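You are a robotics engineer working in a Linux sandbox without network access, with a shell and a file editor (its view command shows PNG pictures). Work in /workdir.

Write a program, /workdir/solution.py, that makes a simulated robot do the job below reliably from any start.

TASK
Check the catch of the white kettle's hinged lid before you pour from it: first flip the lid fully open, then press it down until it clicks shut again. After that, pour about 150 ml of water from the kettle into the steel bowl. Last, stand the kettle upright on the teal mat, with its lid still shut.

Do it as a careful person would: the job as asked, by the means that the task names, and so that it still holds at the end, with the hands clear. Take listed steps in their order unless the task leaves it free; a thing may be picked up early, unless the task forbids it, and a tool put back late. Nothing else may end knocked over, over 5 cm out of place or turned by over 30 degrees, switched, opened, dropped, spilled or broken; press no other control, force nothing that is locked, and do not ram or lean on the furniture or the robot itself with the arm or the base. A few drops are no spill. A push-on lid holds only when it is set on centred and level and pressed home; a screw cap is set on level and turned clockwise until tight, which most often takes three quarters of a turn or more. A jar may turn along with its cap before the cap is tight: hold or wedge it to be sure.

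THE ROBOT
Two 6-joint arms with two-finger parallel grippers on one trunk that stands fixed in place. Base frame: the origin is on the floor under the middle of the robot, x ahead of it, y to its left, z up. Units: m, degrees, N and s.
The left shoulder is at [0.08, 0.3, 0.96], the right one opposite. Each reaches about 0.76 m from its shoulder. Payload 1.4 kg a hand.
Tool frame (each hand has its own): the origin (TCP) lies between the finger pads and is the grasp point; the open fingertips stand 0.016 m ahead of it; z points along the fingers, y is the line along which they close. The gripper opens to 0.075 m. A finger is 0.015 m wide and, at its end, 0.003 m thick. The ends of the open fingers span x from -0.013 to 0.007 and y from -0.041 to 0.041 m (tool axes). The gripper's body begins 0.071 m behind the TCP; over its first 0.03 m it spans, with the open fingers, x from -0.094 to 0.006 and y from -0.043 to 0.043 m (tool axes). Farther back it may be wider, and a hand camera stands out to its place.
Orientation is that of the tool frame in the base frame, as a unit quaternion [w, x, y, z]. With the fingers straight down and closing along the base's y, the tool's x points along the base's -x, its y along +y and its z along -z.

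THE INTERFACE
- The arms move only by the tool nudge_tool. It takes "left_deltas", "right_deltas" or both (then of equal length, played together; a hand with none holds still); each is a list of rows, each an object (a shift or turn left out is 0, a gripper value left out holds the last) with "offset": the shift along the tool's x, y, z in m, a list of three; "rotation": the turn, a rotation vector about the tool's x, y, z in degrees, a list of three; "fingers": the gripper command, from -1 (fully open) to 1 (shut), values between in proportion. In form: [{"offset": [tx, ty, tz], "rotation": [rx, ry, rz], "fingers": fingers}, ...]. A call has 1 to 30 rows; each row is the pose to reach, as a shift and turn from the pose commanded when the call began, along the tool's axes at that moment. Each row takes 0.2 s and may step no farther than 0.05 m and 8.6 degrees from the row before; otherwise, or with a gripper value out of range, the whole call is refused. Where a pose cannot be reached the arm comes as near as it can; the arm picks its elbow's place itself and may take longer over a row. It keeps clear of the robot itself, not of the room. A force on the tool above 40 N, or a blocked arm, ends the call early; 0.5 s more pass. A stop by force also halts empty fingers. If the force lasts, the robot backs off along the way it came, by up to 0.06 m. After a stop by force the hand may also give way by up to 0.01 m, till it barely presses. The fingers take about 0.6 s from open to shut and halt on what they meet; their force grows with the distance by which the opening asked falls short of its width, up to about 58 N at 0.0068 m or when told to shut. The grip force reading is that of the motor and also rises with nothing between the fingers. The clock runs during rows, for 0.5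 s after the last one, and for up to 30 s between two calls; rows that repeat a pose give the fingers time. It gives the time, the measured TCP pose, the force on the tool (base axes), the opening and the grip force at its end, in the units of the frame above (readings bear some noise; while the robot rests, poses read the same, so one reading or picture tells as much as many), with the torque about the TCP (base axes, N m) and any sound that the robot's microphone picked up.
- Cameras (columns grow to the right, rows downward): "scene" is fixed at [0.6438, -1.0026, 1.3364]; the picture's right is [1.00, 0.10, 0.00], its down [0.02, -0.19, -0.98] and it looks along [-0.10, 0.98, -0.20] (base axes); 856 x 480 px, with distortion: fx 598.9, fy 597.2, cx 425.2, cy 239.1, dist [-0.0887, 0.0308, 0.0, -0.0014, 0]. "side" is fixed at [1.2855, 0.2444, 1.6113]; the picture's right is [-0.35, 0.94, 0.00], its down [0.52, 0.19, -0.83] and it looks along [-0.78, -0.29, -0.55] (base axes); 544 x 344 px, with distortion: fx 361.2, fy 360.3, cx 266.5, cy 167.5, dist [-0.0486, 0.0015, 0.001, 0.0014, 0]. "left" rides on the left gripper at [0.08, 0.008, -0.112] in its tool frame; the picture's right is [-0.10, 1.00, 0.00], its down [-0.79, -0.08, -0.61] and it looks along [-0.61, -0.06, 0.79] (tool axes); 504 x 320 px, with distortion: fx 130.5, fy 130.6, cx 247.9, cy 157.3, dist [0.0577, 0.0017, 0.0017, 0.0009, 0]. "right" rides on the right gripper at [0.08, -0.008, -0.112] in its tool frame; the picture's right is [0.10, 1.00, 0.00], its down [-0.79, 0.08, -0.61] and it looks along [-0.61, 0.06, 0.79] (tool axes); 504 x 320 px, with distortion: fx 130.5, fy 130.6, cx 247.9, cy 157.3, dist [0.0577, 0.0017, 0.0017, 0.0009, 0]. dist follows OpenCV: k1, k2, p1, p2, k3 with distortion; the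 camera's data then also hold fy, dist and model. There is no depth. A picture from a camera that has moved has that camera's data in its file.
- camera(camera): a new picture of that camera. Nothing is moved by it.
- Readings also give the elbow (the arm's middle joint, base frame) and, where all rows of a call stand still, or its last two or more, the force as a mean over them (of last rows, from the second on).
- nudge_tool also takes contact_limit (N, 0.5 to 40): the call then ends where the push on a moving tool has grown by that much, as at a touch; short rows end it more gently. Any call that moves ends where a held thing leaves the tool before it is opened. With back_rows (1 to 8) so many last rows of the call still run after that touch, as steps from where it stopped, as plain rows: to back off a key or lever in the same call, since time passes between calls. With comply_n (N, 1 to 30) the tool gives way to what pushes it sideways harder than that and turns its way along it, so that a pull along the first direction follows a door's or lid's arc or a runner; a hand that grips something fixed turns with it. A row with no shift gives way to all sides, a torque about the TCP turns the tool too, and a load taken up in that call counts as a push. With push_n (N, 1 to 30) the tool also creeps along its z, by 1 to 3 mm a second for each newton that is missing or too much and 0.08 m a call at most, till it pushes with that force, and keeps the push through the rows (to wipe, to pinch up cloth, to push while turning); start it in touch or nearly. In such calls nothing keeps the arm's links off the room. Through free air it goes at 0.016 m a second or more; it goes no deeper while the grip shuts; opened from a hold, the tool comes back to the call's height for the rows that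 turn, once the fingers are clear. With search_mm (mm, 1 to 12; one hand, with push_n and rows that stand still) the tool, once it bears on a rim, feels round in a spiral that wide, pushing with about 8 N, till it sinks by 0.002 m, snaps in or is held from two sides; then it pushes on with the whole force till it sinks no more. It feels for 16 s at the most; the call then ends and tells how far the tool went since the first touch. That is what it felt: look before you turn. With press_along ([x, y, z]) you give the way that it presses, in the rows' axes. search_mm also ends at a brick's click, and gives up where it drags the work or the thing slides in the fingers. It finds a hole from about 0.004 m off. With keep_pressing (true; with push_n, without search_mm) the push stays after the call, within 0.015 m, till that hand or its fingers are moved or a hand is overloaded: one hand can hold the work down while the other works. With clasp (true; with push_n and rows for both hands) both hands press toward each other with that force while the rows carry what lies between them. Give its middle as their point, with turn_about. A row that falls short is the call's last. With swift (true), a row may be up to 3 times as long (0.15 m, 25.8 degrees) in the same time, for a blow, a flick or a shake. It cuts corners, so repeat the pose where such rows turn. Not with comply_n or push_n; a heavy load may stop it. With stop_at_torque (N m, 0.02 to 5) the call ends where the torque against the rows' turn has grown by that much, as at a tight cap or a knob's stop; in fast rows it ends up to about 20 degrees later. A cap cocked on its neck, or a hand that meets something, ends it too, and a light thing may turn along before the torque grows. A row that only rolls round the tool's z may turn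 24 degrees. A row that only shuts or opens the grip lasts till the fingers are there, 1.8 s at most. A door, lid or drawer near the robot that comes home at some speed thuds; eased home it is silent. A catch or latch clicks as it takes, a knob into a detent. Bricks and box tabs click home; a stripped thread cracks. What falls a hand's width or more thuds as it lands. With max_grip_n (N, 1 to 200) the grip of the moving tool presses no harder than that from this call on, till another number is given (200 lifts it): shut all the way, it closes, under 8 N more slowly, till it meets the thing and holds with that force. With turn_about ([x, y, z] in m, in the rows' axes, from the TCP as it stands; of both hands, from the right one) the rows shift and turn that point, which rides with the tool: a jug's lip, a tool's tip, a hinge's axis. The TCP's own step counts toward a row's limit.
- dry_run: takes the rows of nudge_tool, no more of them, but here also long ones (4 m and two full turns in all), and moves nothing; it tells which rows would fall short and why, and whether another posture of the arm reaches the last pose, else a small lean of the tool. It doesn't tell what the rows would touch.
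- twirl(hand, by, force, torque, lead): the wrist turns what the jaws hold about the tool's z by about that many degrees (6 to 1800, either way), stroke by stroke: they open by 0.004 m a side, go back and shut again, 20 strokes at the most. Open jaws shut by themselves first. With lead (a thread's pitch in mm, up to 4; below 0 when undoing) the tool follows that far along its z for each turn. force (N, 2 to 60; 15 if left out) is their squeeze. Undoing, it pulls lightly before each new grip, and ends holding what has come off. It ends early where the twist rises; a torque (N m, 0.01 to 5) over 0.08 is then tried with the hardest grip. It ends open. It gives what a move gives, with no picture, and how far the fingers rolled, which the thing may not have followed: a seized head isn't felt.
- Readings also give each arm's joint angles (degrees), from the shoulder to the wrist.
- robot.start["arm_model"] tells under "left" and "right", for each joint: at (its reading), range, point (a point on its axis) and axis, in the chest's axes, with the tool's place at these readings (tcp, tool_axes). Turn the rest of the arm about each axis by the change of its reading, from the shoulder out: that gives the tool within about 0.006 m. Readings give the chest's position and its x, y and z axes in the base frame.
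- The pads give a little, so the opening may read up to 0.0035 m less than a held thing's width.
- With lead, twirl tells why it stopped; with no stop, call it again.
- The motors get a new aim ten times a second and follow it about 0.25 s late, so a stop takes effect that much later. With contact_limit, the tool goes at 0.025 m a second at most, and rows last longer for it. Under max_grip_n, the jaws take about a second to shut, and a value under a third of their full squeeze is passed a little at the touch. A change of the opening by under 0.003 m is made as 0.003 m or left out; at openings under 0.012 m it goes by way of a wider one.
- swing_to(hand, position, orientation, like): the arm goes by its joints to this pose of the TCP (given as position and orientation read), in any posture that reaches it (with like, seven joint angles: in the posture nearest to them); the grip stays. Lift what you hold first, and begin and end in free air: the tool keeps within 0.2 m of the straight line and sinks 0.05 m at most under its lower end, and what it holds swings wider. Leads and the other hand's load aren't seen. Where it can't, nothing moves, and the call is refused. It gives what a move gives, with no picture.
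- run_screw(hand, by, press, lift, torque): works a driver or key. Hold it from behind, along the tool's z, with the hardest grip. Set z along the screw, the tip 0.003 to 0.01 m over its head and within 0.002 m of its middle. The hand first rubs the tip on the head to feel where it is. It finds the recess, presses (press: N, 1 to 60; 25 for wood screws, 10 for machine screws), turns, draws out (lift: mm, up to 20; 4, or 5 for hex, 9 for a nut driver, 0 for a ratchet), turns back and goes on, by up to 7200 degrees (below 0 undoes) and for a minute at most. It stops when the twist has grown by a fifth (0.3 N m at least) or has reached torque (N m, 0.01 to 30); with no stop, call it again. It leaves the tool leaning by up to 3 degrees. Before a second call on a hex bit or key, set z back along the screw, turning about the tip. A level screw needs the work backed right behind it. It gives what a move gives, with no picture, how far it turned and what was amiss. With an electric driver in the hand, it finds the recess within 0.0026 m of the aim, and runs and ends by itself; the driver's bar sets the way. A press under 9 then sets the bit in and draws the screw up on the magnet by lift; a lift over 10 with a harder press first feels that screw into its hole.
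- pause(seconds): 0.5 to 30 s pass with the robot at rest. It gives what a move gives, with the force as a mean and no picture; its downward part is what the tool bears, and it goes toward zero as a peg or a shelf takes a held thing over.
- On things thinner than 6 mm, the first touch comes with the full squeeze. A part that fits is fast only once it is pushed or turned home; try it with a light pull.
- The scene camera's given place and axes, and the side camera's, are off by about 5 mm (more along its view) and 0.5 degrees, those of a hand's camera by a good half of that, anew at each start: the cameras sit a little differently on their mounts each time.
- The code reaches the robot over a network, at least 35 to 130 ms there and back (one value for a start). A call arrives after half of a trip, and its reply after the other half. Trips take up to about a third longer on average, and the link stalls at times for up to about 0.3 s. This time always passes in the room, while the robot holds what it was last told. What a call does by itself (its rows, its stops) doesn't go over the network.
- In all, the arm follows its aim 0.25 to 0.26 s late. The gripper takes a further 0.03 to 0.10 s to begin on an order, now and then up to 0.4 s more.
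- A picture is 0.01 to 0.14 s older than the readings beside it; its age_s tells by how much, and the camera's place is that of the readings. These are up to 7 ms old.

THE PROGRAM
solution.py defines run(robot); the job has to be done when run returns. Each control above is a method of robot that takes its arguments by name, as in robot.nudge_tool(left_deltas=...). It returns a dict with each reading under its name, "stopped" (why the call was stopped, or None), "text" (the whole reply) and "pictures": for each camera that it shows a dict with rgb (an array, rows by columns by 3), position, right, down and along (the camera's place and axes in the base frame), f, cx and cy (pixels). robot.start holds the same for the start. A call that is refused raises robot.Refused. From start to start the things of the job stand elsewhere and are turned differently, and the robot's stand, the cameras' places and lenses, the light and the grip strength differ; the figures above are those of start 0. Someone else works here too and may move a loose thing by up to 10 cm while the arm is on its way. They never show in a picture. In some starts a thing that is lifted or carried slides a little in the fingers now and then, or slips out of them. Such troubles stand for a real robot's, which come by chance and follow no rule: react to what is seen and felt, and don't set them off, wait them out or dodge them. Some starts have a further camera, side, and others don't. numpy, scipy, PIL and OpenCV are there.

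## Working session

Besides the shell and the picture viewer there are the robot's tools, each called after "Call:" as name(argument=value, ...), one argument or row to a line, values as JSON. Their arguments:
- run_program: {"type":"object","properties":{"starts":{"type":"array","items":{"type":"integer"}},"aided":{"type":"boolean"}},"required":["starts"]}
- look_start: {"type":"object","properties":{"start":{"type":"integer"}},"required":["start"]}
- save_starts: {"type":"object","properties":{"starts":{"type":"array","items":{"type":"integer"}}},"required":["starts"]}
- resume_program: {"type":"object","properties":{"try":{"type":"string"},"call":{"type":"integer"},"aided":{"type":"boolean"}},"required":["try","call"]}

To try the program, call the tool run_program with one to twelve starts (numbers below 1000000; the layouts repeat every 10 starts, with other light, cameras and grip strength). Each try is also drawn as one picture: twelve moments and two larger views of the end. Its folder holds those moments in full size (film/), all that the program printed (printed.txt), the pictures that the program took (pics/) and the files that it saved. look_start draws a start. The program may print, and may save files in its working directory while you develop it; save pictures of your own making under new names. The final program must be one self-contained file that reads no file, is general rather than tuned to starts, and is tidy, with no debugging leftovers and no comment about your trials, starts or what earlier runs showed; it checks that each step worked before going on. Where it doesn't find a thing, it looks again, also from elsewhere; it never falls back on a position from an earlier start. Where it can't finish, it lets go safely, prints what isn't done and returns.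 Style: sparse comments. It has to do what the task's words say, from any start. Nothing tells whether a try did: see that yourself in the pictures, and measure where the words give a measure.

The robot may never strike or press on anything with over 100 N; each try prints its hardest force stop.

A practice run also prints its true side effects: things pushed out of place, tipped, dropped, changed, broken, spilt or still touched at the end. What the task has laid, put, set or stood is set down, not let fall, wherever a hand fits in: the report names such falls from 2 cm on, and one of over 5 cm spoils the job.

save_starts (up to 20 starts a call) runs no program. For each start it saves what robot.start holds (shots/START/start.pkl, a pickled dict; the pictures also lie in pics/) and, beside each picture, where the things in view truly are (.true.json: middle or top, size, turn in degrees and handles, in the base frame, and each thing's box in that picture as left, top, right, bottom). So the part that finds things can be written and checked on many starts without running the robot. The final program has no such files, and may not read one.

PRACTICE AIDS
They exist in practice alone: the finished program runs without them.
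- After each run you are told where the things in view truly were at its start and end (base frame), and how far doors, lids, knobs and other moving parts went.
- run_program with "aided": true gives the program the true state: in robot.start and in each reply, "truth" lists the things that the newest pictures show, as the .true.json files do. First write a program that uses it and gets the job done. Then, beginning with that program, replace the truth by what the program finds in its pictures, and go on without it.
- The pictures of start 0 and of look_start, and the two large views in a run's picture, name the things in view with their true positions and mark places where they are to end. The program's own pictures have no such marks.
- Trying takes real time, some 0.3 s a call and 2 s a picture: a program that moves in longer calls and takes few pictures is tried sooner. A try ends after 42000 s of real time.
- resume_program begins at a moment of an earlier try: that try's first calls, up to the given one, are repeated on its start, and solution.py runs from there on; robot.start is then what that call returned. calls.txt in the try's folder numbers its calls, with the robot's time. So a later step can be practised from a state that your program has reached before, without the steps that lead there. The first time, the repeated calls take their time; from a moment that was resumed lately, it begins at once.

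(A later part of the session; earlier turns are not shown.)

```bash
cd /workdir/src; cat d_job.py | head -420
```

```text
# ---- the job

def grasp(lean, azimuth, place):
    """The tool coming from this azimuth, leaning down, with its camera below."""
    return pose(turn(Z, azimuth) @ turn(Y, -90 - lean) @ turn(Z, 180), place)


def knob_grasp(lean, azimuth=0, lid=0, knob=(-0.0035, 0, 0.0095)):
    return grasp(lean, azimuth, apply(about(HINGE, Y, lid), KNOB)) @ inv(pose(p=knob))


def handle_grasp(side):
    """From the side, with one finger through the handle, and the way back out."""
    out = Y if side == "right" else -Y
    T = pose(turn(Y, -3.9), (0.1263, 0, 0.085)) @ grasp(15, heading(out), -0.028 * out) @ pose(p=(-0.002, 0, -0.016))
    return T, out


def mass_centre(tilt):
    return np.array([np.interp(tilt, [0, 90], [0.012, 0.004]), 0, np.interp(tilt, [0, 70, 95], [0.06, 0.075, 0.09])])


def pouring(bowl, azimuth, tilt):
    """The kettle tilted toward the azimuth, its spout well inside the bowl's rim and its body clear of it."""
    inside, t = 0.08, np.radians(np.maximum(tilt, 1))
    height = np.maximum(np.minimum(inside / np.tan(t) + 0.04, 0.195 * np.cos(t) + 0.045), 0.05)
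    spout = bowl - (BOWL_RADIUS - inside) * radial(azimuth) + np.multiply.outer(BOWL_HEIGHT + height, Z)
    return pose(turn(Z, azimuth + 180) @ turn(Y, -tilt), spout) @ pose(p=-SPOUT)


def around(place, reach, yaws):
    """Places to stand the kettle near this one, clear of the table's front edge."""
    steps = np.arange(-reach, reach + 0.001, 0.02)
    return np.concatenate([standing(place + (x, y, 0), yaws) for x in steps for y in steps
                           if np.hypot(x, y) <= reach + 0.001 and place[0] + x > min(0.42, place[0] + reach - 0.01)])


class Flow:
    """Estimates the water poured from noisy weighings. Each guess holds the tilt at which the water begins to run,
    the millilitres that a further degree frees, and the share of the freed water that runs out in a second."""

    def __init__(self):
        guesses = np.meshgrid(np.arange(SAFE_TILT - 3, 115, 0.25), np.linspace(11, 26, 6), np.geomspace(0.1, 1.2, 6))
        self.onset, self.slope, self.pace = (g.ravel() for g in guesses)
        self.out = np.zeros(len(self.onset))
        self.totals, self.terms = [0 * self.out], [(0, 0, 30)]
        self.poured = self.freed = self.load = 0

    def add(self, load, tilt, side, seconds):
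        freed = np.maximum(self.slope * (tilt - self.onset), self.out)
        self.out = self.out + (freed - self.out) * (1 - np.exp(-self.pace * seconds))
        # The true total stays the same; its reading also holds the friction and a small drift with the tilt.
        self.totals.append(load / WATER + self.out)
        self.terms.append((1, side, tilt - SAFE_TILT))
        A, totals = np.array(self.terms), np.array(self.totals)
        cost = np.sum((totals - A @ (np.linalg.pinv(A) @ totals)) ** 2, 0) / (2 * 20 ** 2)
        belief = np.exp(cost.min() - cost)
        self.poured, self.freed, total = np.average([self.out, freed, totals[1:].mean(0)], 1, belief)
        self.load = (total - self.poured) * WATER


class Job:
    def __init__(self, robot):
        self.link = Link(robot)
        self.left, self.right = Arm(self.link, "left"), Arm(self.link, "right")
        self.fixed = [name for name in ("scene", "side") if name in robot.start["pictures"]]
        self.level = {}
        self.kettle = self.bowl = self.mat = None
        self.holder = self.held = None  # the arm on the handle, and its tool in the kettle's frame
        self.weight, self.opened, self.lifted, self.poured = 11, False, False, 0
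        self.exits = {}  # for a hand at the kettle: its way out
        self.way_back = []  # for the kettle over the bowl

    # -- finding

    def fixed_views(self):
        views = []
        for name in self.fixed:
            view = self.link.view(name)
            if name not in self.level:  # the bowl's apparent size tells how far the camera's pitch is off
                T, score = find_round(view, bowl_outline)
                self.level[name] = np.clip(T[2, 3] - TABLE, -0.025, 0.025) if score > 0.45 else 0
            view.T[2, 3] -= self.level[name]
            views.append(view)
        return views

    def find(self, name, finder, views=None, least=0.36):
        """Gives the place on the table and the views and poses that agree on it. Free hands move aside and look too."""
        free = [arm for arm in (self.left, self.right) if arm not in self.exits]
        for yaw in (None, -50, 5, 35):
            if yaw is not None:
                for arm in free:
                    self.rest(arm, yaw if arm is free[0] else -50)
                views = self.fixed_views() + [arm.view() for arm in free]
            found = [(view, *finder(view)) for view in views or self.fixed_views()]
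            _, best, top = max(found, key=lambda f: f[2])
            if top > least:
                found = [f for f in found if f[2] > least and apart(f[1], best)[0] < 0.04]
                place = np.average([T[:3, 3] for _, T, _ in found], 0, [score ** 2 for _, _, score in found])
                return np.r_[place[:2], TABLE], found
        raise Trouble(f"the {name} is not to be seen")

    def find_kettle(self, views=None, yaw=None):
        last = None if self.kettle is None else self.kettle[:3, 3]
        place, found = self.find("kettle", lambda view: find_round(view, round_outline, last), views)
        if yaw is None:
            yaws = np.arange(0, 360, 5)
            yaw = yaws[np.argmax(sum(yaw_scores(view, T, yaws) for view, T, _ in found))]
        self.kettle = standing(place, yaw)

    def find_bowl(self, views=None):
        self.bowl = self.find("bowl", lambda view: find_round(view, bowl_outline, self.bowl), views)[0]

    def find_mat(self, K, views=None):
        self.mat = self.find("mat", lambda view: find_mat(view, K), views, 0.25)[0] + MAT_HEIGHT * Z

    def survey(self):
        views = self.fixed_views()
        self.find_bowl(views)
        self.find_kettle(views)

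    def sight(self, arm, K):
        """The kettle's pose as this hand's camera sees it, that is with the hand's own errors."""
        T, score = find_near(arm.view(), K)
        if score < 0.48:
            raise Trouble(f"the {arm.side} hand has lost sight of the kettle")
        return T

    # -- going to and from the kettle

    def room(self, T, balls=HAND):
        return clearance(T, balls, self.bowl, BOWL_RADIUS, BOWL_HEIGHT)

    def travel(self, arm, target):
        """A free move, over the top where the direct way passes near the kettle or the bowl."""
        options = []
        for rise in (0, 0.06, 0.12):
            q = arm.chain.inverse(np.array([arm.goal, target]))
            middle = q.mean(0) - rise * np.array([0, 200, 0, 0, 0, 0])
            way = arm.way([arm.chain.forward(middle), target], True)[4:-4]
            free = min(self.room(way).min(), clearance(way, HAND, self.kettle[:3, 3], 0.1, 0.225).min()) if self.kettle is not None else 1
            options.append((min(free, 0.04) - 0.01 * rise, middle))
        arm.go(arm.chain.forward(max(options, key=lambda o: o[0])[1]), target, by_joints=True, step=0.038)

    def rest(self, arm, yaw=-25):
        arm.bias = np.zeros(6)
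        self.travel(arm, arm.chain.forward([yaw, -30, 85, 65, 90, 0]))

    def close_in(self, arm, K, hold, offsets):
        """Goes to a grasp in stages, with a look after each."""
        for offset in offsets:
            self.exits[arm] = [K @ shift(hold, d) for d in offsets[-2::-1]]
            arm.settle(arm.reachable(K @ shift(hold, offset)), 0.002 + 0.02 * norm(offset), fingers=HALF_OPEN)
            K, before = self.sight(arm, K), K
            if apart(K @ hold, before @ hold)[0] > 0.03:
                raise Trouble("the kettle has moved")
        if apart(arm.now, K @ hold)[0] > 0.003:
            arm.settle(arm.reachable(K @ hold))
        return K

    def withdraw(self, arm):
        if arm in self.exits:
            arm.relax()
            arm.grip(HALF_OPEN, max_grip_n=200)
            if arm is self.holder:
                self.holder = None
            arm.go(*self.exits.pop(arm), step=0.025)

    def start_over(self):
        if self.lifted and self.holder.opening > 0.014:
            self.put_aside([self.holder], np.arange(140, 226, 5))
        self.lifted, self.way_back = False, []
        for arm in (self.left, self.right):
            self.withdraw(arm)
            self.rest(arm)
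        self.survey()

    def persist(self, action, times):
        for attempt in range(times):
            try:
                if attempt:
                    self.start_over()
                return action()
            except Trouble as trouble:
                if attempt == times - 1:
                    raise
                print(f"Trying again: {trouble}.")

    def hover(self):
        """Brings the left camera to where it sees the whole kettle."""
        arm, place = self.left, self.kettle[:3, 3]
        azimuth = heading(arm.chain.base - place)
        spots = np.array([standing(place, azimuth) @ shift(knob_grasp(30), (back, 0, 0.06)) for back in np.arange(0.06, 0.25, 0.02)])
        self.travel(arm, spots[np.argmax(np.minimum(arm.chain.margin(spots), 8))])
        K = self.sight(arm, self.kettle)
        self.find_kettle(yaw=yaw_of(K))
        return K

    def take_knob(self, K, lean, azimuth):
        arm, hold = self.left, knob_grasp(lean, azimuth)
        arm.go(arm.reachable(K @ shift(hold, 0.04 * Z)), by_joints=True, fingers=HALF_OPEN)
        K = self.close_in(arm, self.sight(arm, K), hold, [0.035 * Z, 0.012 * Z, 0 * Z])
        arm.go(shift(arm.goal, -0.009 * Z))  # until the fingertips rest on the lid
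        arm.grip(1, max_grip_n=200)
        if not 0.016 < arm.opening < 0.028:
            raise Trouble("the knob is not between the fingers")
        arm.relax()
        return self.sight(arm, K)

    def take_handle(self, arm):
        if self.handle_margin(arm, self.kettle) < -1:
            raise Trouble("the handle is out of reach")
        hold, out = handle_grasp(arm.side)
        start = 0.09 * out + (0.02, 0, 0.1)
        self.travel(arm, self.kettle @ shift(hold, start))
        K = self.close_in(arm, self.sight(arm, self.kettle), hold, [0.08 * out + 0.015 * Z, 0.045 * out + 0.004 * Z, 0 * Z])
        self.exits[arm].append(K @ shift(hold, start))
        arm.grip(1, max_grip_n=200)
        self.holder, self.held = arm, inv(K) @ arm.now
        self.look_at_grip()
        arm.calibrate(self.held, self.kettle[:3, 3])

    def look_at_grip(self):
        arm = self.holder
        if not 0.014 < arm.opening < 0.03:
            raise Trouble("the handle is not between the fingers")
        K, view = arm.now @ inv(self.held), arm.view()
        spread, pivot = [0.004, 0.004, 0.015, 5, 5, 8], self.held[:3, 3]
        T, score = fit(view, kettle_outline, K, spread, (8, 6, 4, 3, 3, 3), pivot=pivot)
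        if score < 0.5:
            T, score = best_of([fit(view, kettle_outline, K @ shift(about(pivot, X, a), d * Z), spread, (16, 12, 8, 6, 4, 3, 3), pivot)
                                for a in (-8, 0, 8) for d in (-0.03, -0.015, 0, 0.015)])
        if score < 0.35:
            raise Trouble("the kettle has slipped in the fingers")
        self.held = inv(T) @ arm.now

    # -- turning the kettle's handle toward the robot

    def handle_margin(self, arm, K):
        """Degrees to spare for taking and lifting a kettle that stands so; a hand near the bowl counts against it."""
        hold, out = handle_grasp(arm.side)
        before, centre = K @ shift(hold, 0.08 * out + 0.015 * Z), apply(inv(hold), mass_centre(0))
        return np.min([arm.chain.margin(before), arm.chain.margin(K @ shift(hold, LOW * Z), -self.weight * Z, centre),
                       200 * (np.min([self.room(before), self.room(K @ hold), self.room(K, BODY)], 0) - 0.02)], 0)

    def working_margin(self, K):
        hold = handle_grasp("right")[0]
        knob = [self.left.chain.margin(K @ knob_grasp(45), -25 * Z, np.zeros(3)), self.left.chain.margin(K @ shift(knob_grasp(45), 0.035 * Z))]
        raised = self.right.chain.margin(self.right.raised(K, HIGH) @ hold, -self.weight * Z, apply(inv(hold), mass_centre(0)))
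        return np.min([self.handle_margin(self.right, K), 2 * np.min(knob, 0), raised + 3], 0)

    def plan_stroke(self, K):
        """Lean and azimuth of the grasp, and the turn and shift of the next stroke."""
        chain, place, yaw = self.left.chain, K[:3, 3], yaw_of(K)
        spots = around(place, 0.12, np.arange(140, 191, 5))
        target = spots[np.argmax(np.minimum(self.working_margin(spots), 15) - 50 * norm(spots[:, :3, 3] - place, axis=1))]
        avoid = heading(self.bowl - place) if norm(self.bowl - place) < 0.29 else 30
        wanted, way = (yaw_of(target) - avoid) % 360 - (yaw - avoid) % 360, target[:3, 3] - place
        if abs(wanted) < min(norm(way) / 0.0012, 40):  # the kettle slides easily only while it turns
            wanted = 60 if wanted >= 0 else -60
        way = way * min(1, 0.0006 * min(abs(wanted), 80) / (norm(way) + 1e-6))
        facing, azimuths, options = heading(chain.base - place), np.arange(-60, 61, 5), []
        for lean in range(45, 19, -5):
            first, last = [np.minimum(*[chain.margin(standing(p + up, facing + azimuths) @ knob_grasp(lean)) for up in (0, 0.04 * Z)]) > 4
                           for p in (place, place + way)]
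            first &= (lean > 42) | (np.abs(wrap(facing + azimuths - yaw)) > 32)  # keeps the camera off the handle
            for a in azimuths[first] if last.any() else []:
                sweep = np.clip(wanted, azimuths[last][0] - a, azimuths[last][-1] - a)
                options.append((abs(wanted - sweep) + 1.2 * (45 - lean) + 0.1 * abs(a + sweep / 2), lean, facing + a - yaw, sweep))
        if not options:
            raise Trouble("the knob is out of reach")
        return (*min(options)[1:], way)

    def face_handle(self):
        arm = self.left
        for strokes in range(8):
            K = self.hover()
            if self.working_margin(self.kettle) > (4 if strokes else 6):
                return K
            lean, azimuth, sweep, way = self.plan_stroke(self.kettle)
            K = self.take_knob(K, lean, azimuth)
            hold = inv(K) @ arm.goal
            t = np.linspace(0, 1, 13)[1:]
            stroke = shift(K @ standing((0, 0, 0), sweep * t), np.outer(t, way)) @ hold
            stroke = stroke[(arm.chain.margin(stroke) > 0) | (t < 0.3)]
            self.exits[arm] = [shift(stroke[-1], 0.04 * Z)]
            arm.go(*stroke, step=0.018)
            self.withdraw(arm)
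            self.kettle = standing(self.kettle[:3, 3] + way, yaw_of(self.kettle) + 0.9 * sweep)
        raise Trouble("the handle won't come round")

    # -- the lid

    def pull_catch(self):
        """Pulls the knob up harder and harder while the other hand holds the kettle down."""
        left, right = self.left, self.right
        at_knob, free = apply(inv(self.held), KNOB), False
        with contextlib.suppress(Trouble):
            for pull in range(4, 35, 2):
                height = left.now[2, 3] - apply(right.now, at_knob)[2]
                right.go(right.goal, force=min(pull - 4, 21) * Z, point=at_knob)
                left.go(left.goal, force=-pull * Z, point=np.zeros(3))
                free = left.now[2, 3] - apply(right.now, at_knob)[2] - height > 0.012 or left.now[2, 3] - left.goal[2, 3] > 0.02
                if free or left.opening < 0.006:
                    break
        left.relax()
        right.go(right.goal, force=0 * Z, step=0.045)
        if not free or left.opening < 0.006:
            raise Trouble("the catch hasn't let go")

    def swing_lid(self, mount, knob, to):
        """Leads the knob round the hinge. The kettle rides on the right hand, the knob on the left. Gives the angle reached."""
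        def angle():
            spoke = apply(inv(self.right.now @ mount) @ self.left.now, knob) - HINGE
            return np.degrees(np.arctan2(spoke[2], -spoke[0]) - np.arctan2(*((KNOB - HINGE)[[2, 0]] * [1, -1])))

        angles = np.linspace(angle(), to, 8)[1:]
        way = self.right.now @ mount @ knob_grasp(np.interp(angles, [0, 82], [45, 25]), 0, angles, knob)
        self.exits[self.left] = [shift(way[-1], 0.04 * Z)]
        self.left.go(*way, step=0.012)
        return angle()

    def flip_lid(self, K):
        mount, knob = inv(self.right.now) @ K, apply(inv(self.left.now) @ K, KNOB)
        self.pull_catch()
        self.left.grip(1, max_grip_n=12)  # lets the knob turn between the pads
        with contextlib.suppress(Trouble):
            self.opened = any(self.swing_lid(mount, knob, to) > 81 for to in (102, 112)) and self.left.opening > 0.006
            self.link.clicked = False
            self.swing_lid(mount, knob, -2)
            if self.opened and self.left.opening > 0.006:
                return
        self.left.relax()
        self.left.grip(HALF_OPEN)
        self.swing_lid(mount, 0.05 * Z, 85)  # the lid may still stand open: the fingertips push it over
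        self.left.grip(1)
        self.swing_lid(mount, 0.025 * Z, 15)
        raise Trouble("the lid hasn't followed the hand")

    def lid_gives(self):
        """Tries the lid with a light pull."""
        arm = self.left
        arm.relax()
        arm.grip(1, max_grip_n=12)
        height = arm.now[2, 3]
        arm.go(arm.goal, force=-6 * Z, point=np.zeros(3))
        risen = arm.now[2, 3] - height
        arm.go(arm.goal, force=0 * Z)
        return risen > 0.003

    def press_lid(self):
        arm = self.left
        arm.grip(1, max_grip_n=200)
        for push in range(4, 33, 4):
            try:
                arm.go(arm.goal, force=push * Z, point=np.zeros(3))
            except Refusal:  # the aim of so hard a push lies within the other hand
                self.withdraw(self.right)
                self.rest(self.right)
            if self.link.clicked:
                break
        arm.go(arm.goal, force=0 * Z)
        if not self.link.clicked and self.lid_gives():
            raise Trouble("the lid hasn't clicked shut")

    def check_lid(self):
        K = self.face_handle()
        self.left.go(K @ shift(knob_grasp(35), (0.03, 0, 0.05)), by_joints=True)
        self.take_handle(self.right)
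        K = self.take_knob(self.sight(self.left, K), 45, 0)
        if not self.opened:
            self.flip_lid(K)
        self.press_lid()
        self.withdraw(self.left)
        self.rest(self.left)

    # -- carrying

    @property
    def carried(self):
        return self.holder.truly @ inv(self.held)

    def carry(self, *poses, tilt=0, share=1, step=0.045):
        """Takes the kettle through these poses, bearing this share of its weight in the end."""
        self.holder.go(*[self.holder.as_read(K @ self.held) for K in poses], force=-share * self.weight * Z,
                       point=apply(inv(self.held), mass_centre(tilt)), step=step)

    def check_grip(self):
        self.look_at_grip()
        distance, angle = apart(self.held, handle_grasp(self.holder.side)[0])
        if distance > 0.016 or angle > 13:
            raise Trouble("the kettle has slid in the fingers")

    def lift(self):
        self.look_at_grip()
        home, self.holder.bias = self.carried, np.zeros(6)
        self.kettle, self.lifted = standing(self.kettle[:3, 3], yaw_of(home)), True
        self.carry(home, share=0.75, step=0.04)
        self.carry(shift(home, 0.06 * Z), step=0.025)
        self.check_grip()

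    def come_back(self):
        if self.way_back:
            self.carry(self.way_back[0], tilt=ENTRY_TILT)
            self.carry(self.way_back[1])
            self.way_back = []

    def bring_over(self, K):
        """Carries the kettle well above the table and comes down to just over this place."""
        arm = self.holder
        with contextlib.suppress(Trouble):
            self.look_at_grip()
        here = standing(np.r_[self.carried[:2, 3], TABLE], yaw_of(self.carried))
        way = [arm.raised(T, 0.1) for T in (here, K)] if apart(here, K)[0] > 0.04 else []
        self.carry(*way[int(self.carried[2, 3] > TABLE + 0.09):], shift(K, LOW * Z))

    def set_down(self, K):
        arm = self.holder
```

```bash
cd /workdir/src; sed -n 420,600p d_job.py; cat x_wet.py x_dry.py x_log.py
```

```text
        arm = self.holder
        self.carry(shift(K, 0.02 * Z), step=0.015)
        self.carry(K, share=0.7, step=0.015)
        self.carry(K, share=0, step=0.025)
        self.kettle, self.lifted = standing(np.r_[K[:2, 3], TABLE], yaw_of(K)), False
        out = handle_grasp(arm.side)[1]
        self.exits[arm] = [shift(arm.now, K[:3, :3] @ d) for d in (0.045 * out + 0.004 * Z, 0.08 * out + 0.015 * Z, 0.09 * out + (0.02, 0, 0.1))]

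    def put_aside(self, arms, yaws):
        """Stands the kettle near its last place, where these arms can take it."""
        self.come_back()
        place = self.kettle[:3, 3]
        spots = around(place, 0.08, yaws)
        margins = np.min([self.handle_margin(arm, spots) for arm in arms], 0)
        distance, angle = apart(spots, self.kettle)
        spot = spots[np.argmax(np.minimum(margins, 12) - 60 * distance - 0.02 * angle)]
        self.bring_over(spot)
        self.set_down(spot)

    # -- pouring

    def entry(self, azimuth):
        return shift(pouring(self.bowl, azimuth, ENTRY_TILT), 0.04 * Z)

    def plan_pour(self):
        """The direction of pouring that leaves the joints the most room, on the way and at full tilt."""
        def margin(azimuth):
            way = blend(self.right.raised(self.kettle, HIGH), self.entry(azimuth), np.linspace(0.2, 1, 5))
            poses = np.concatenate([way, pouring(self.bowl, azimuth, np.array([SAFE_TILT, 85, 100]))])
            return self.right.chain.margin(poses @ self.held, -self.weight * Z, apply(inv(self.held), mass_centre(70))).min()

        return max(range(-110, -44, 5), key=margin)

    def bowl_has_moved(self):
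        before = self.bowl
        self.find_bowl()
        moved = norm(self.bowl - before) > 0.02
        self.bowl = self.bowl if moved else before
        return moved

    def dose(self, azimuth, wanted):
        """Tilts the kettle little by little and weighs it by the wrist's sag, bobbing so that the friction cancels."""
        arm, held, already = self.holder, self.held, self.poured
        flow, count, clock = Flow(), 0, self.link.time

        def bob(tilt, weigh=True):
            nonlocal count, clock
            side, count = (-1) ** count, count + 1
            arm.goal, arm.point = arm.as_read(pouring(self.bowl, azimuth, tilt) @ held), apply(inv(held), mass_centre(tilt))
            arm.hop(shift(arm.aim(arm.goal, arm.force, arm.point), 0.007 * side * Z))
            if count % 8 == 2 and flow.freed - flow.poured < 25:
                self.check_grip()
                if self.bowl_has_moved():
                    raise Trouble("the bowl has moved")
            if weigh:
                reached = np.degrees(np.arccos((arm.truly @ inv(held))[2, 2]))
                flow.add(arm.load(apply(inv(self.held), mass_centre(tilt))), reached, side, self.link.time - clock)
            self.poured, clock = already + flow.poured, self.link.time

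        def weigh_at_rest(tilt):
            for step in np.arange(tilt - 9, SAFE_TILT, -9):
                bob(step, False)
            for n in range(12):
                bob(SAFE_TILT, n > 1)

        tilt = SAFE_TILT
        weigh_at_rest(tilt)
        for _ in range(3):
            for step in np.arange(tilt - 3, SAFE_TILT, -9)[::-1]:
                bob(step, False)
            for _ in range(70):
                tilt = min(tilt + np.clip((wanted + 35 - flow.freed) / 90, 0, 1.3), FULL_TILT)
                bob(tilt)
                if flow.poured > wanted - 6:
                    break
            weigh_at_rest(tilt)
            if flow.poured > wanted - 18 or tilt == FULL_TILT:
                break
        self.weight = flow.load

    def pour(self):
        arm = self.right
        if self.poured > AMOUNT - 25:
            return
        if self.holder is None:
            if self.working_margin(self.kettle) < 2:
                self.face_handle()
                self.rest(self.left)
            self.take_handle(arm)
        self.lift()
        self.carry(arm.raised(self.kettle, HIGH))
        self.find_bowl()
        for _ in range(3):
            self.check_grip()
            azimuth = self.plan_pour()
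            self.way_back = [self.entry(azimuth), arm.raised(self.kettle, HIGH)]
            self.carry(self.entry(azimuth), tilt=ENTRY_TILT)
            if not self.bowl_has_moved():
                break
        self.check_grip()
        self.carry(pouring(self.bowl, azimuth, SAFE_TILT), tilt=SAFE_TILT)
        self.dose(azimuth, AMOUNT - self.poured)
        self.come_back()
        if self.poured < AMOUNT - 35:
            raise Trouble(f"only about {self.poured:.0f} ml have run out")

    # -- putting it on the mat

    def plan_stand(self, arm):
        """The best pose on the mat for this arm, and its margin. Gives up a little of the centring for reach."""
        inward = radial(heading(arm.chain.base - self.mat))
        spots = np.concatenate([standing(self.mat + d * inward, np.arange(130, 260, 5)) for d in (0, 0.01, 0.02, 0.03)])
        margins = self.handle_margin(arm, spots)
        offsets = norm(spots[:, :3, 3] - self.mat, axis=1)
        best = np.argmax(np.minimum(margins, 0.02 * margins) - 200 * offsets)
        return spots[best], margins[best] - 200 * offsets[best]

    def pass_to(self, arm):
        """Has the kettle lifted by this arm, by way of the table if the other one holds it or is nearer."""
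        other = self.left if arm is self.right else self.right
        if self.holder is None and self.handle_margin(arm, self.kettle) < 1:
            self.take_handle(other)
            self.lift()
        if self.holder is other:
            self.put_aside([arm, other], np.arange(180, 226, 5))
            self.withdraw(other)
            self.rest(other)
            self.find_kettle(yaw=yaw_of(self.kettle))
        if self.holder is None:
            self.take_handle(arm)
            self.lift()

    def off_centre(self):
        views = self.fixed_views()
        self.find_kettle(views, yaw_of(self.kettle))
        self.find_mat(self.kettle, views)
        return (self.mat - self.kettle[:3, 3]) * [1, 1, 0]

    def stand_on_mat(self):
        self.find_mat(self.carried if self.holder else self.kettle)
        arm = max((self.left, self.right), key=lambda arm: min(self.plan_stand(arm)[1], 4) + (arm is self.holder))
        self.pass_to(arm)
        correction = np.zeros(3)
        for tolerance in (0.016, 0.02, 0.025, 0.03):
            mat, (spot, _) = self.mat, self.plan_stand(arm)
            if self.handle_margin(arm, spot) < -6:
                raise Trouble("the mat is out of reach")
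            self.bring_over(shift(spot, correction))
            self.find_mat(self.carried)
            if norm(self.mat - mat) > 0.02:
                continue
            self.set_down(shift(spot, correction))
            miss = self.off_centre() + (spot[:3, 3] - mat)
            if norm(miss) < tolerance:
                break
            correction = np.clip(correction + miss, -0.03, 0.03)
            self.lift()
        else:
            raise Trouble("the kettle doesn't come to the middle of the mat")
        self.withdraw(arm)
        self.rest(arm)
        if norm(self.off_centre()) > 0.05:
            raise Trouble("the kettle doesn't stand on the mat")


def run(robot):
    job = Job(robot)
    steps = [("check the lid's catch", job.check_lid), ("pour the water", job.pour), ("stand the kettle on the mat", job.stand_on_mat)]
    try:
        job.start_over()
        while steps:
            job.persist(steps[0][1], 4)
            steps.pop(0)
    except Trouble as trouble:
        print(f"Not done: {', '.join(name for name, _ in steps)}. Reason: {trouble}.")
        with contextlib.suppress(Trouble):
            job.start_over()
_add = Flow.add; JOB = []; BOBS = []
def add(self, load, tilt, side, seconds):
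    _add(self, load, tilt, side, seconds); job = JOB[0]; arm = job.holder; q = arm.chain.inverse(arm.now)
    BOBS.append(dict(t=job.link.time, load=load, tilt=tilt, side=side, seconds=seconds, q=q, cmd=arm.chain.inverse(arm.command), held=job.held, joints=arm.read('joint angles'), force=arm.read('wrist_force'), moment=arm.read('moment'), error=arm.error))
    pickle.dump(BOBS, open('bobs.pkl', 'wb'))
    say(job.link, f'   bob {side:2d} tilt {tilt:5.1f} load {load:6.2f} poured {self.poured:4.0f} freed {self.freed:4.0f} lag', f(q - BOBS[-1]['cmd'], 2), 'q', f(q, 0))
Flow.add = add
_init = Job.__init__
def init(self, robot): _init(self, robot); JOB.append(self)
Job.__init__ = init
wrapm(Job, 'dose', lambda self, r, az, wanted: print(f"DOSE {self.poured:.0f} ml, weight {self.weight:.2f}, max tilt {max(b['tilt'] for b in BOBS):.1f}, bobs {len(BOBS)}, real {time.time() - T0:.0f}"))
def disc_pose(job, arm):
    rng = np.random.default_rng(0); n = 60000
    q = np.column_stack([heading(job.bowl - arm.chain.base) + rng.uniform(-20, 20, n), rng.uniform(-10, 60, n), rng.uniform(42, 120, n), rng.uniform(-40, 80, n), 90 + rng.uniform(-25, 25, n), rng.choice([-112, 112], n)])
    T = arm.chain.forward(q); eye = apply(T, (0.08, 0, -0.112)); d = job.bowl - eye
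    along = T[:, :3, :3] @ np.array([-0.61, 0, 0.79]); tip = unit(T[:, :3, 3] - eye)
    room = clearance(T, HAND, job.bowl, BOWL_RADIUS, BOWL_HEIGHT)
    ok = (room > 0.03) & (np.abs(np.sum(d * T[:, :3, 1], 1)) < 1.0 * np.sum(d * along, 1)) & (np.abs(np.sum(d * np.cross(along, T[:, :3, 1]), 1)) < 0.55 * np.sum(d * along, 1)) & (np.sum(unit(d) * tip, 1) < 0.94) & (norm(d[:, :2], axis=1) < 0.09) & (clearance(T, HAND, job.kettle[:3, 3], 0.13, 0.23) > 0.03)
    i = np.argmin(np.where(ok, norm(d, axis=1), 9)); return T[i], norm(d[i]) if ok[i] else 9
_stand = Job.stand_on_mat
def stand_on_mat(self):
    _stand(self); arm = self.right
    T, d = disc_pose(self, arm)
    if d < 1:
        self.travel(arm, arm.as_read(T)); arm.view(); say(self.link, 'DISC', self.link.n, f(self.bowl), round(d, 2))
Job.stand_on_mat = stand_on_mat
ENTRY_TILT = SAFE_TILT = 45
def dose(self, azimuth, wanted):
    arm = self.holder; C = arm.command; r = []
    for i in range(8):
        arm.hop(shift(C, 0.007 * (-1) ** i * Z)); r.append(arm.load(arm.point))
    say(self.link, 'WEIGH', f(r, 2), round(np.mean(r[2:]), 2)); self.look_at_grip(); self.poured = 150
Job.dose = dose


# ======== dev only
import time, pickle, sys, traceback
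np.set_printoptions(precision=4, suppress=True, linewidth=200)
T0 = time.time(); SHOTS = []; TRUTH = {}
def f(v, n=3): return np.array2string(np.asarray(v, float), precision=n, floatmode='fixed', suppress_small=True)
def tstr():
    s = ''
    if 'kettle lid' in TRUTH: s += f" lid {TRUTH['kettle lid']['now']} {TRUTH['kettle lid']['centre']}"
    if 'kettle' in TRUTH: k = TRUTH['kettle']; s += f" yaw {k['yaw']} tilt {k['tilt']} foot {k['foot_top_z'][0]}"
    return s
def say(link, *a): print(f"[{link.reply['time_s']:6.1f} {time.time()-T0:5.0f} #{getattr(link,'n',0)}]", *a, flush=True)
_call = Link.call
def call(self, name, **kw):
    r = _call(self, name, **kw); self.n = getattr(self, 'n', 0) + 1
    ex = [l for l in r['text'].split('\n') if l and not l.startswith(('left_', 'right_', 'time_s', 'chest', 'left joints', 'right joints', 'stops so far'))]
    if ex: say(self, '>>', name, ex)
    return r
Link.call = call
def view(self, camera):
    r = self.robot.camera(camera=camera); self.n = getattr(self, 'n', 0) + 1
    TRUTH.clear(); TRUTH.update({t['name']: t for t in r.get('truth') or []}); self.last = dict(camera=camera, n=self.n, truth=r.get('truth'))
    return View(r['pictures'][camera])
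Link.view = view
_near = find_near
def find_near(*a):
    r = _near(*a); BEST[0] = r[1]; return r
_fit = fit; BEST = [0]
def fit(*a, **k):
    r = _fit(*a, **k); BEST[0] = max(BEST[0], r[1] * (a[3] is not MOUNT_SPREAD)); return r
def wrapm(cls, name, after):
    old = getattr(cls, name)
    def new(self, *a, **k):
        BEST[0] = 0
        try: r = old(self, *a, **k)
        except Trouble as e:
            say(self.link, 'TROUBLE in', name, e, 'best', round(BEST[0], 2), tstr()); raise
        after(self, r, *a, **k); return r
    setattr(cls, name, new)
def keep(self, arm, K, prior, tag):
    SHOTS.append(dict(self.link.last, tool=arm.now, gap=arm.opening, K=K, prior=prior, tag=tag)); pickle.dump(SHOTS, open('shots.pkl', 'wb'))
def a_sight(self, T, arm, K, *a, **k):
    keep(self, arm, T, K, 'sight'); say(self.link, '   mount', f(arm.mount[0][:3, 3] * 1000, 1), round(arm.mount[1], 2), 'knob', f(apply(inv(arm.now) @ T, KNOB) * 1000, 1), arm.opening); rel = inv(T) @ arm.now
    say(self.link, '  sight', arm.side[0], round(BEST[0], 2), 'K', f(T[:3, 3]), 'yaw', round(yaw_of(T)), 'up', f(T[:2, 2], 2), 'tool', f(rel[:3, 3]), tstr())
wrapm(Job, 'sight', a_sight)
def a_grip(self, r):
    arm = self.holder; K = arm.now @ inv(self.held); keep(self, arm, K, K, 'grip'); K = self.carried
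    say(self.link, '  grip', arm.side[0], round(BEST[0], 2), arm.opening, 'held', f(self.held[:3, 3]), f(self.held[:3, 2], 2), 'com', f(apply(inv(self.held), [0.008, 0, 0.08]), 4), 'K', f(K[:3, 3]), 'up', f(K[:3, 2], 2), 'W', round(self.weight, 2), tstr())
wrapm(Job, 'look_at_grip', a_grip)
wrapm(Job, 'find', lambda self, r, name, *a: say(self.link, 'find', name, f(r[0]), f([x[2] for x in r[1]], 2), tstr() if name == 'kettle' else [t['centre'] for n, t in TRUTH.items() if n.endswith(name)]))
wrapm(Job, 'find_kettle', lambda self, r, *a, **k: say(self.link, '   yaw', round(yaw_of(self.kettle))))
wrapm(Job, 'plan_stroke', lambda self, r, K: say(self.link, 'stroke', r[0], round(wrap(r[1])), round(r[2]), f(r[3]), 'margin', round(self.working_margin(K))))
wrapm(Job, 'check_grip', lambda *a: None)
wrapm(Arm, 'calibrate', lambda self, *a: say(self.link, 'calibrated', f(self.error, 1)))
wrapm(Job, 'plan_pour', lambda self, r: say(self.link, 'pour az', r))
wrapm(Job, 'plan_stand', lambda self, r, arm: say(self.link, 'stand', arm.side, round(yaw_of(r[0])), round(r[1], 1)))
def peek(self, tag):
    self.link.view('scene'); L, R = self.left, self.right
    say(self.link, tag, 'gaps', L.opening, R.opening, 'errL', f((L.now - L.goal)[:3, 3] * 1000, 0), 'errR', f((R.now - R.goal)[:3, 3] * 1000, 0), 'F', f(L.force, 0), f(R.force, 0), tstr())
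wrapm(Job, 'pull_catch', lambda self, r: peek(self, 'popped'))
wrapm(Job, 'swing_lid', lambda self, r, K, knob, to: peek(self, f'swung {to} est {r:.1f}'))
wrapm(Job, 'press_lid', lambda self, r: peek(self, 'pressed'))
_over = Job.bring_over
def bring_over(self, K): _over(self, K); self.link.view('scene'); say(self.link, 'over', f(K[:3, 3]), 'carried', f(self.carried[:3, 3]), tstr())
Job.bring_over = bring_over
for _n in ('take_knob', 'take_handle', 'lift', 'set_down', 'withdraw', 'pass_to', 'bring_over', 'check_lid', 'start_over', 'put_aside', 'come_back', 'pour', 'stand_on_mat'):
    wrapm(Job, _n, lambda self, r, *a, _n=_n: say(self.link, '==', _n, 'gaps', self.left.opening, self.right.opening))
_go = Arm.go
def go(self, *t, **k):
    _go(self, *t, **k)
    if k.get('force') is not None and len(t) == 1 and not k.get('step', 0) == 0.045:
        q = self.chain.inverse(self.now)
        say(self.link, '     go', self.side[0], 'F', round(self.force[2], 1), 'at', f(self.now[:3, 3], 4), 'err', f((self.now - self.goal)[:3, 3] * 1000, 0), 'lag', f(q - self.chain.inverse(self.command), 1), self.opening)
Arm.go = go
_run = run
def run(robot):
    import io
    real = sys.stdout; buf = open('log.txt', 'w', buffering=1); sys.stdout = buf
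    try: _run(robot)
    finally:
        sys.stdout = real; buf.close()
        print(''.join(l[:110].rstrip() + '\n' for l in open('log.txt') if any(k in l for k in ('Trying', 'Not done', 'WEIGH', 'DOSE', 'DISC'))), end='')
```

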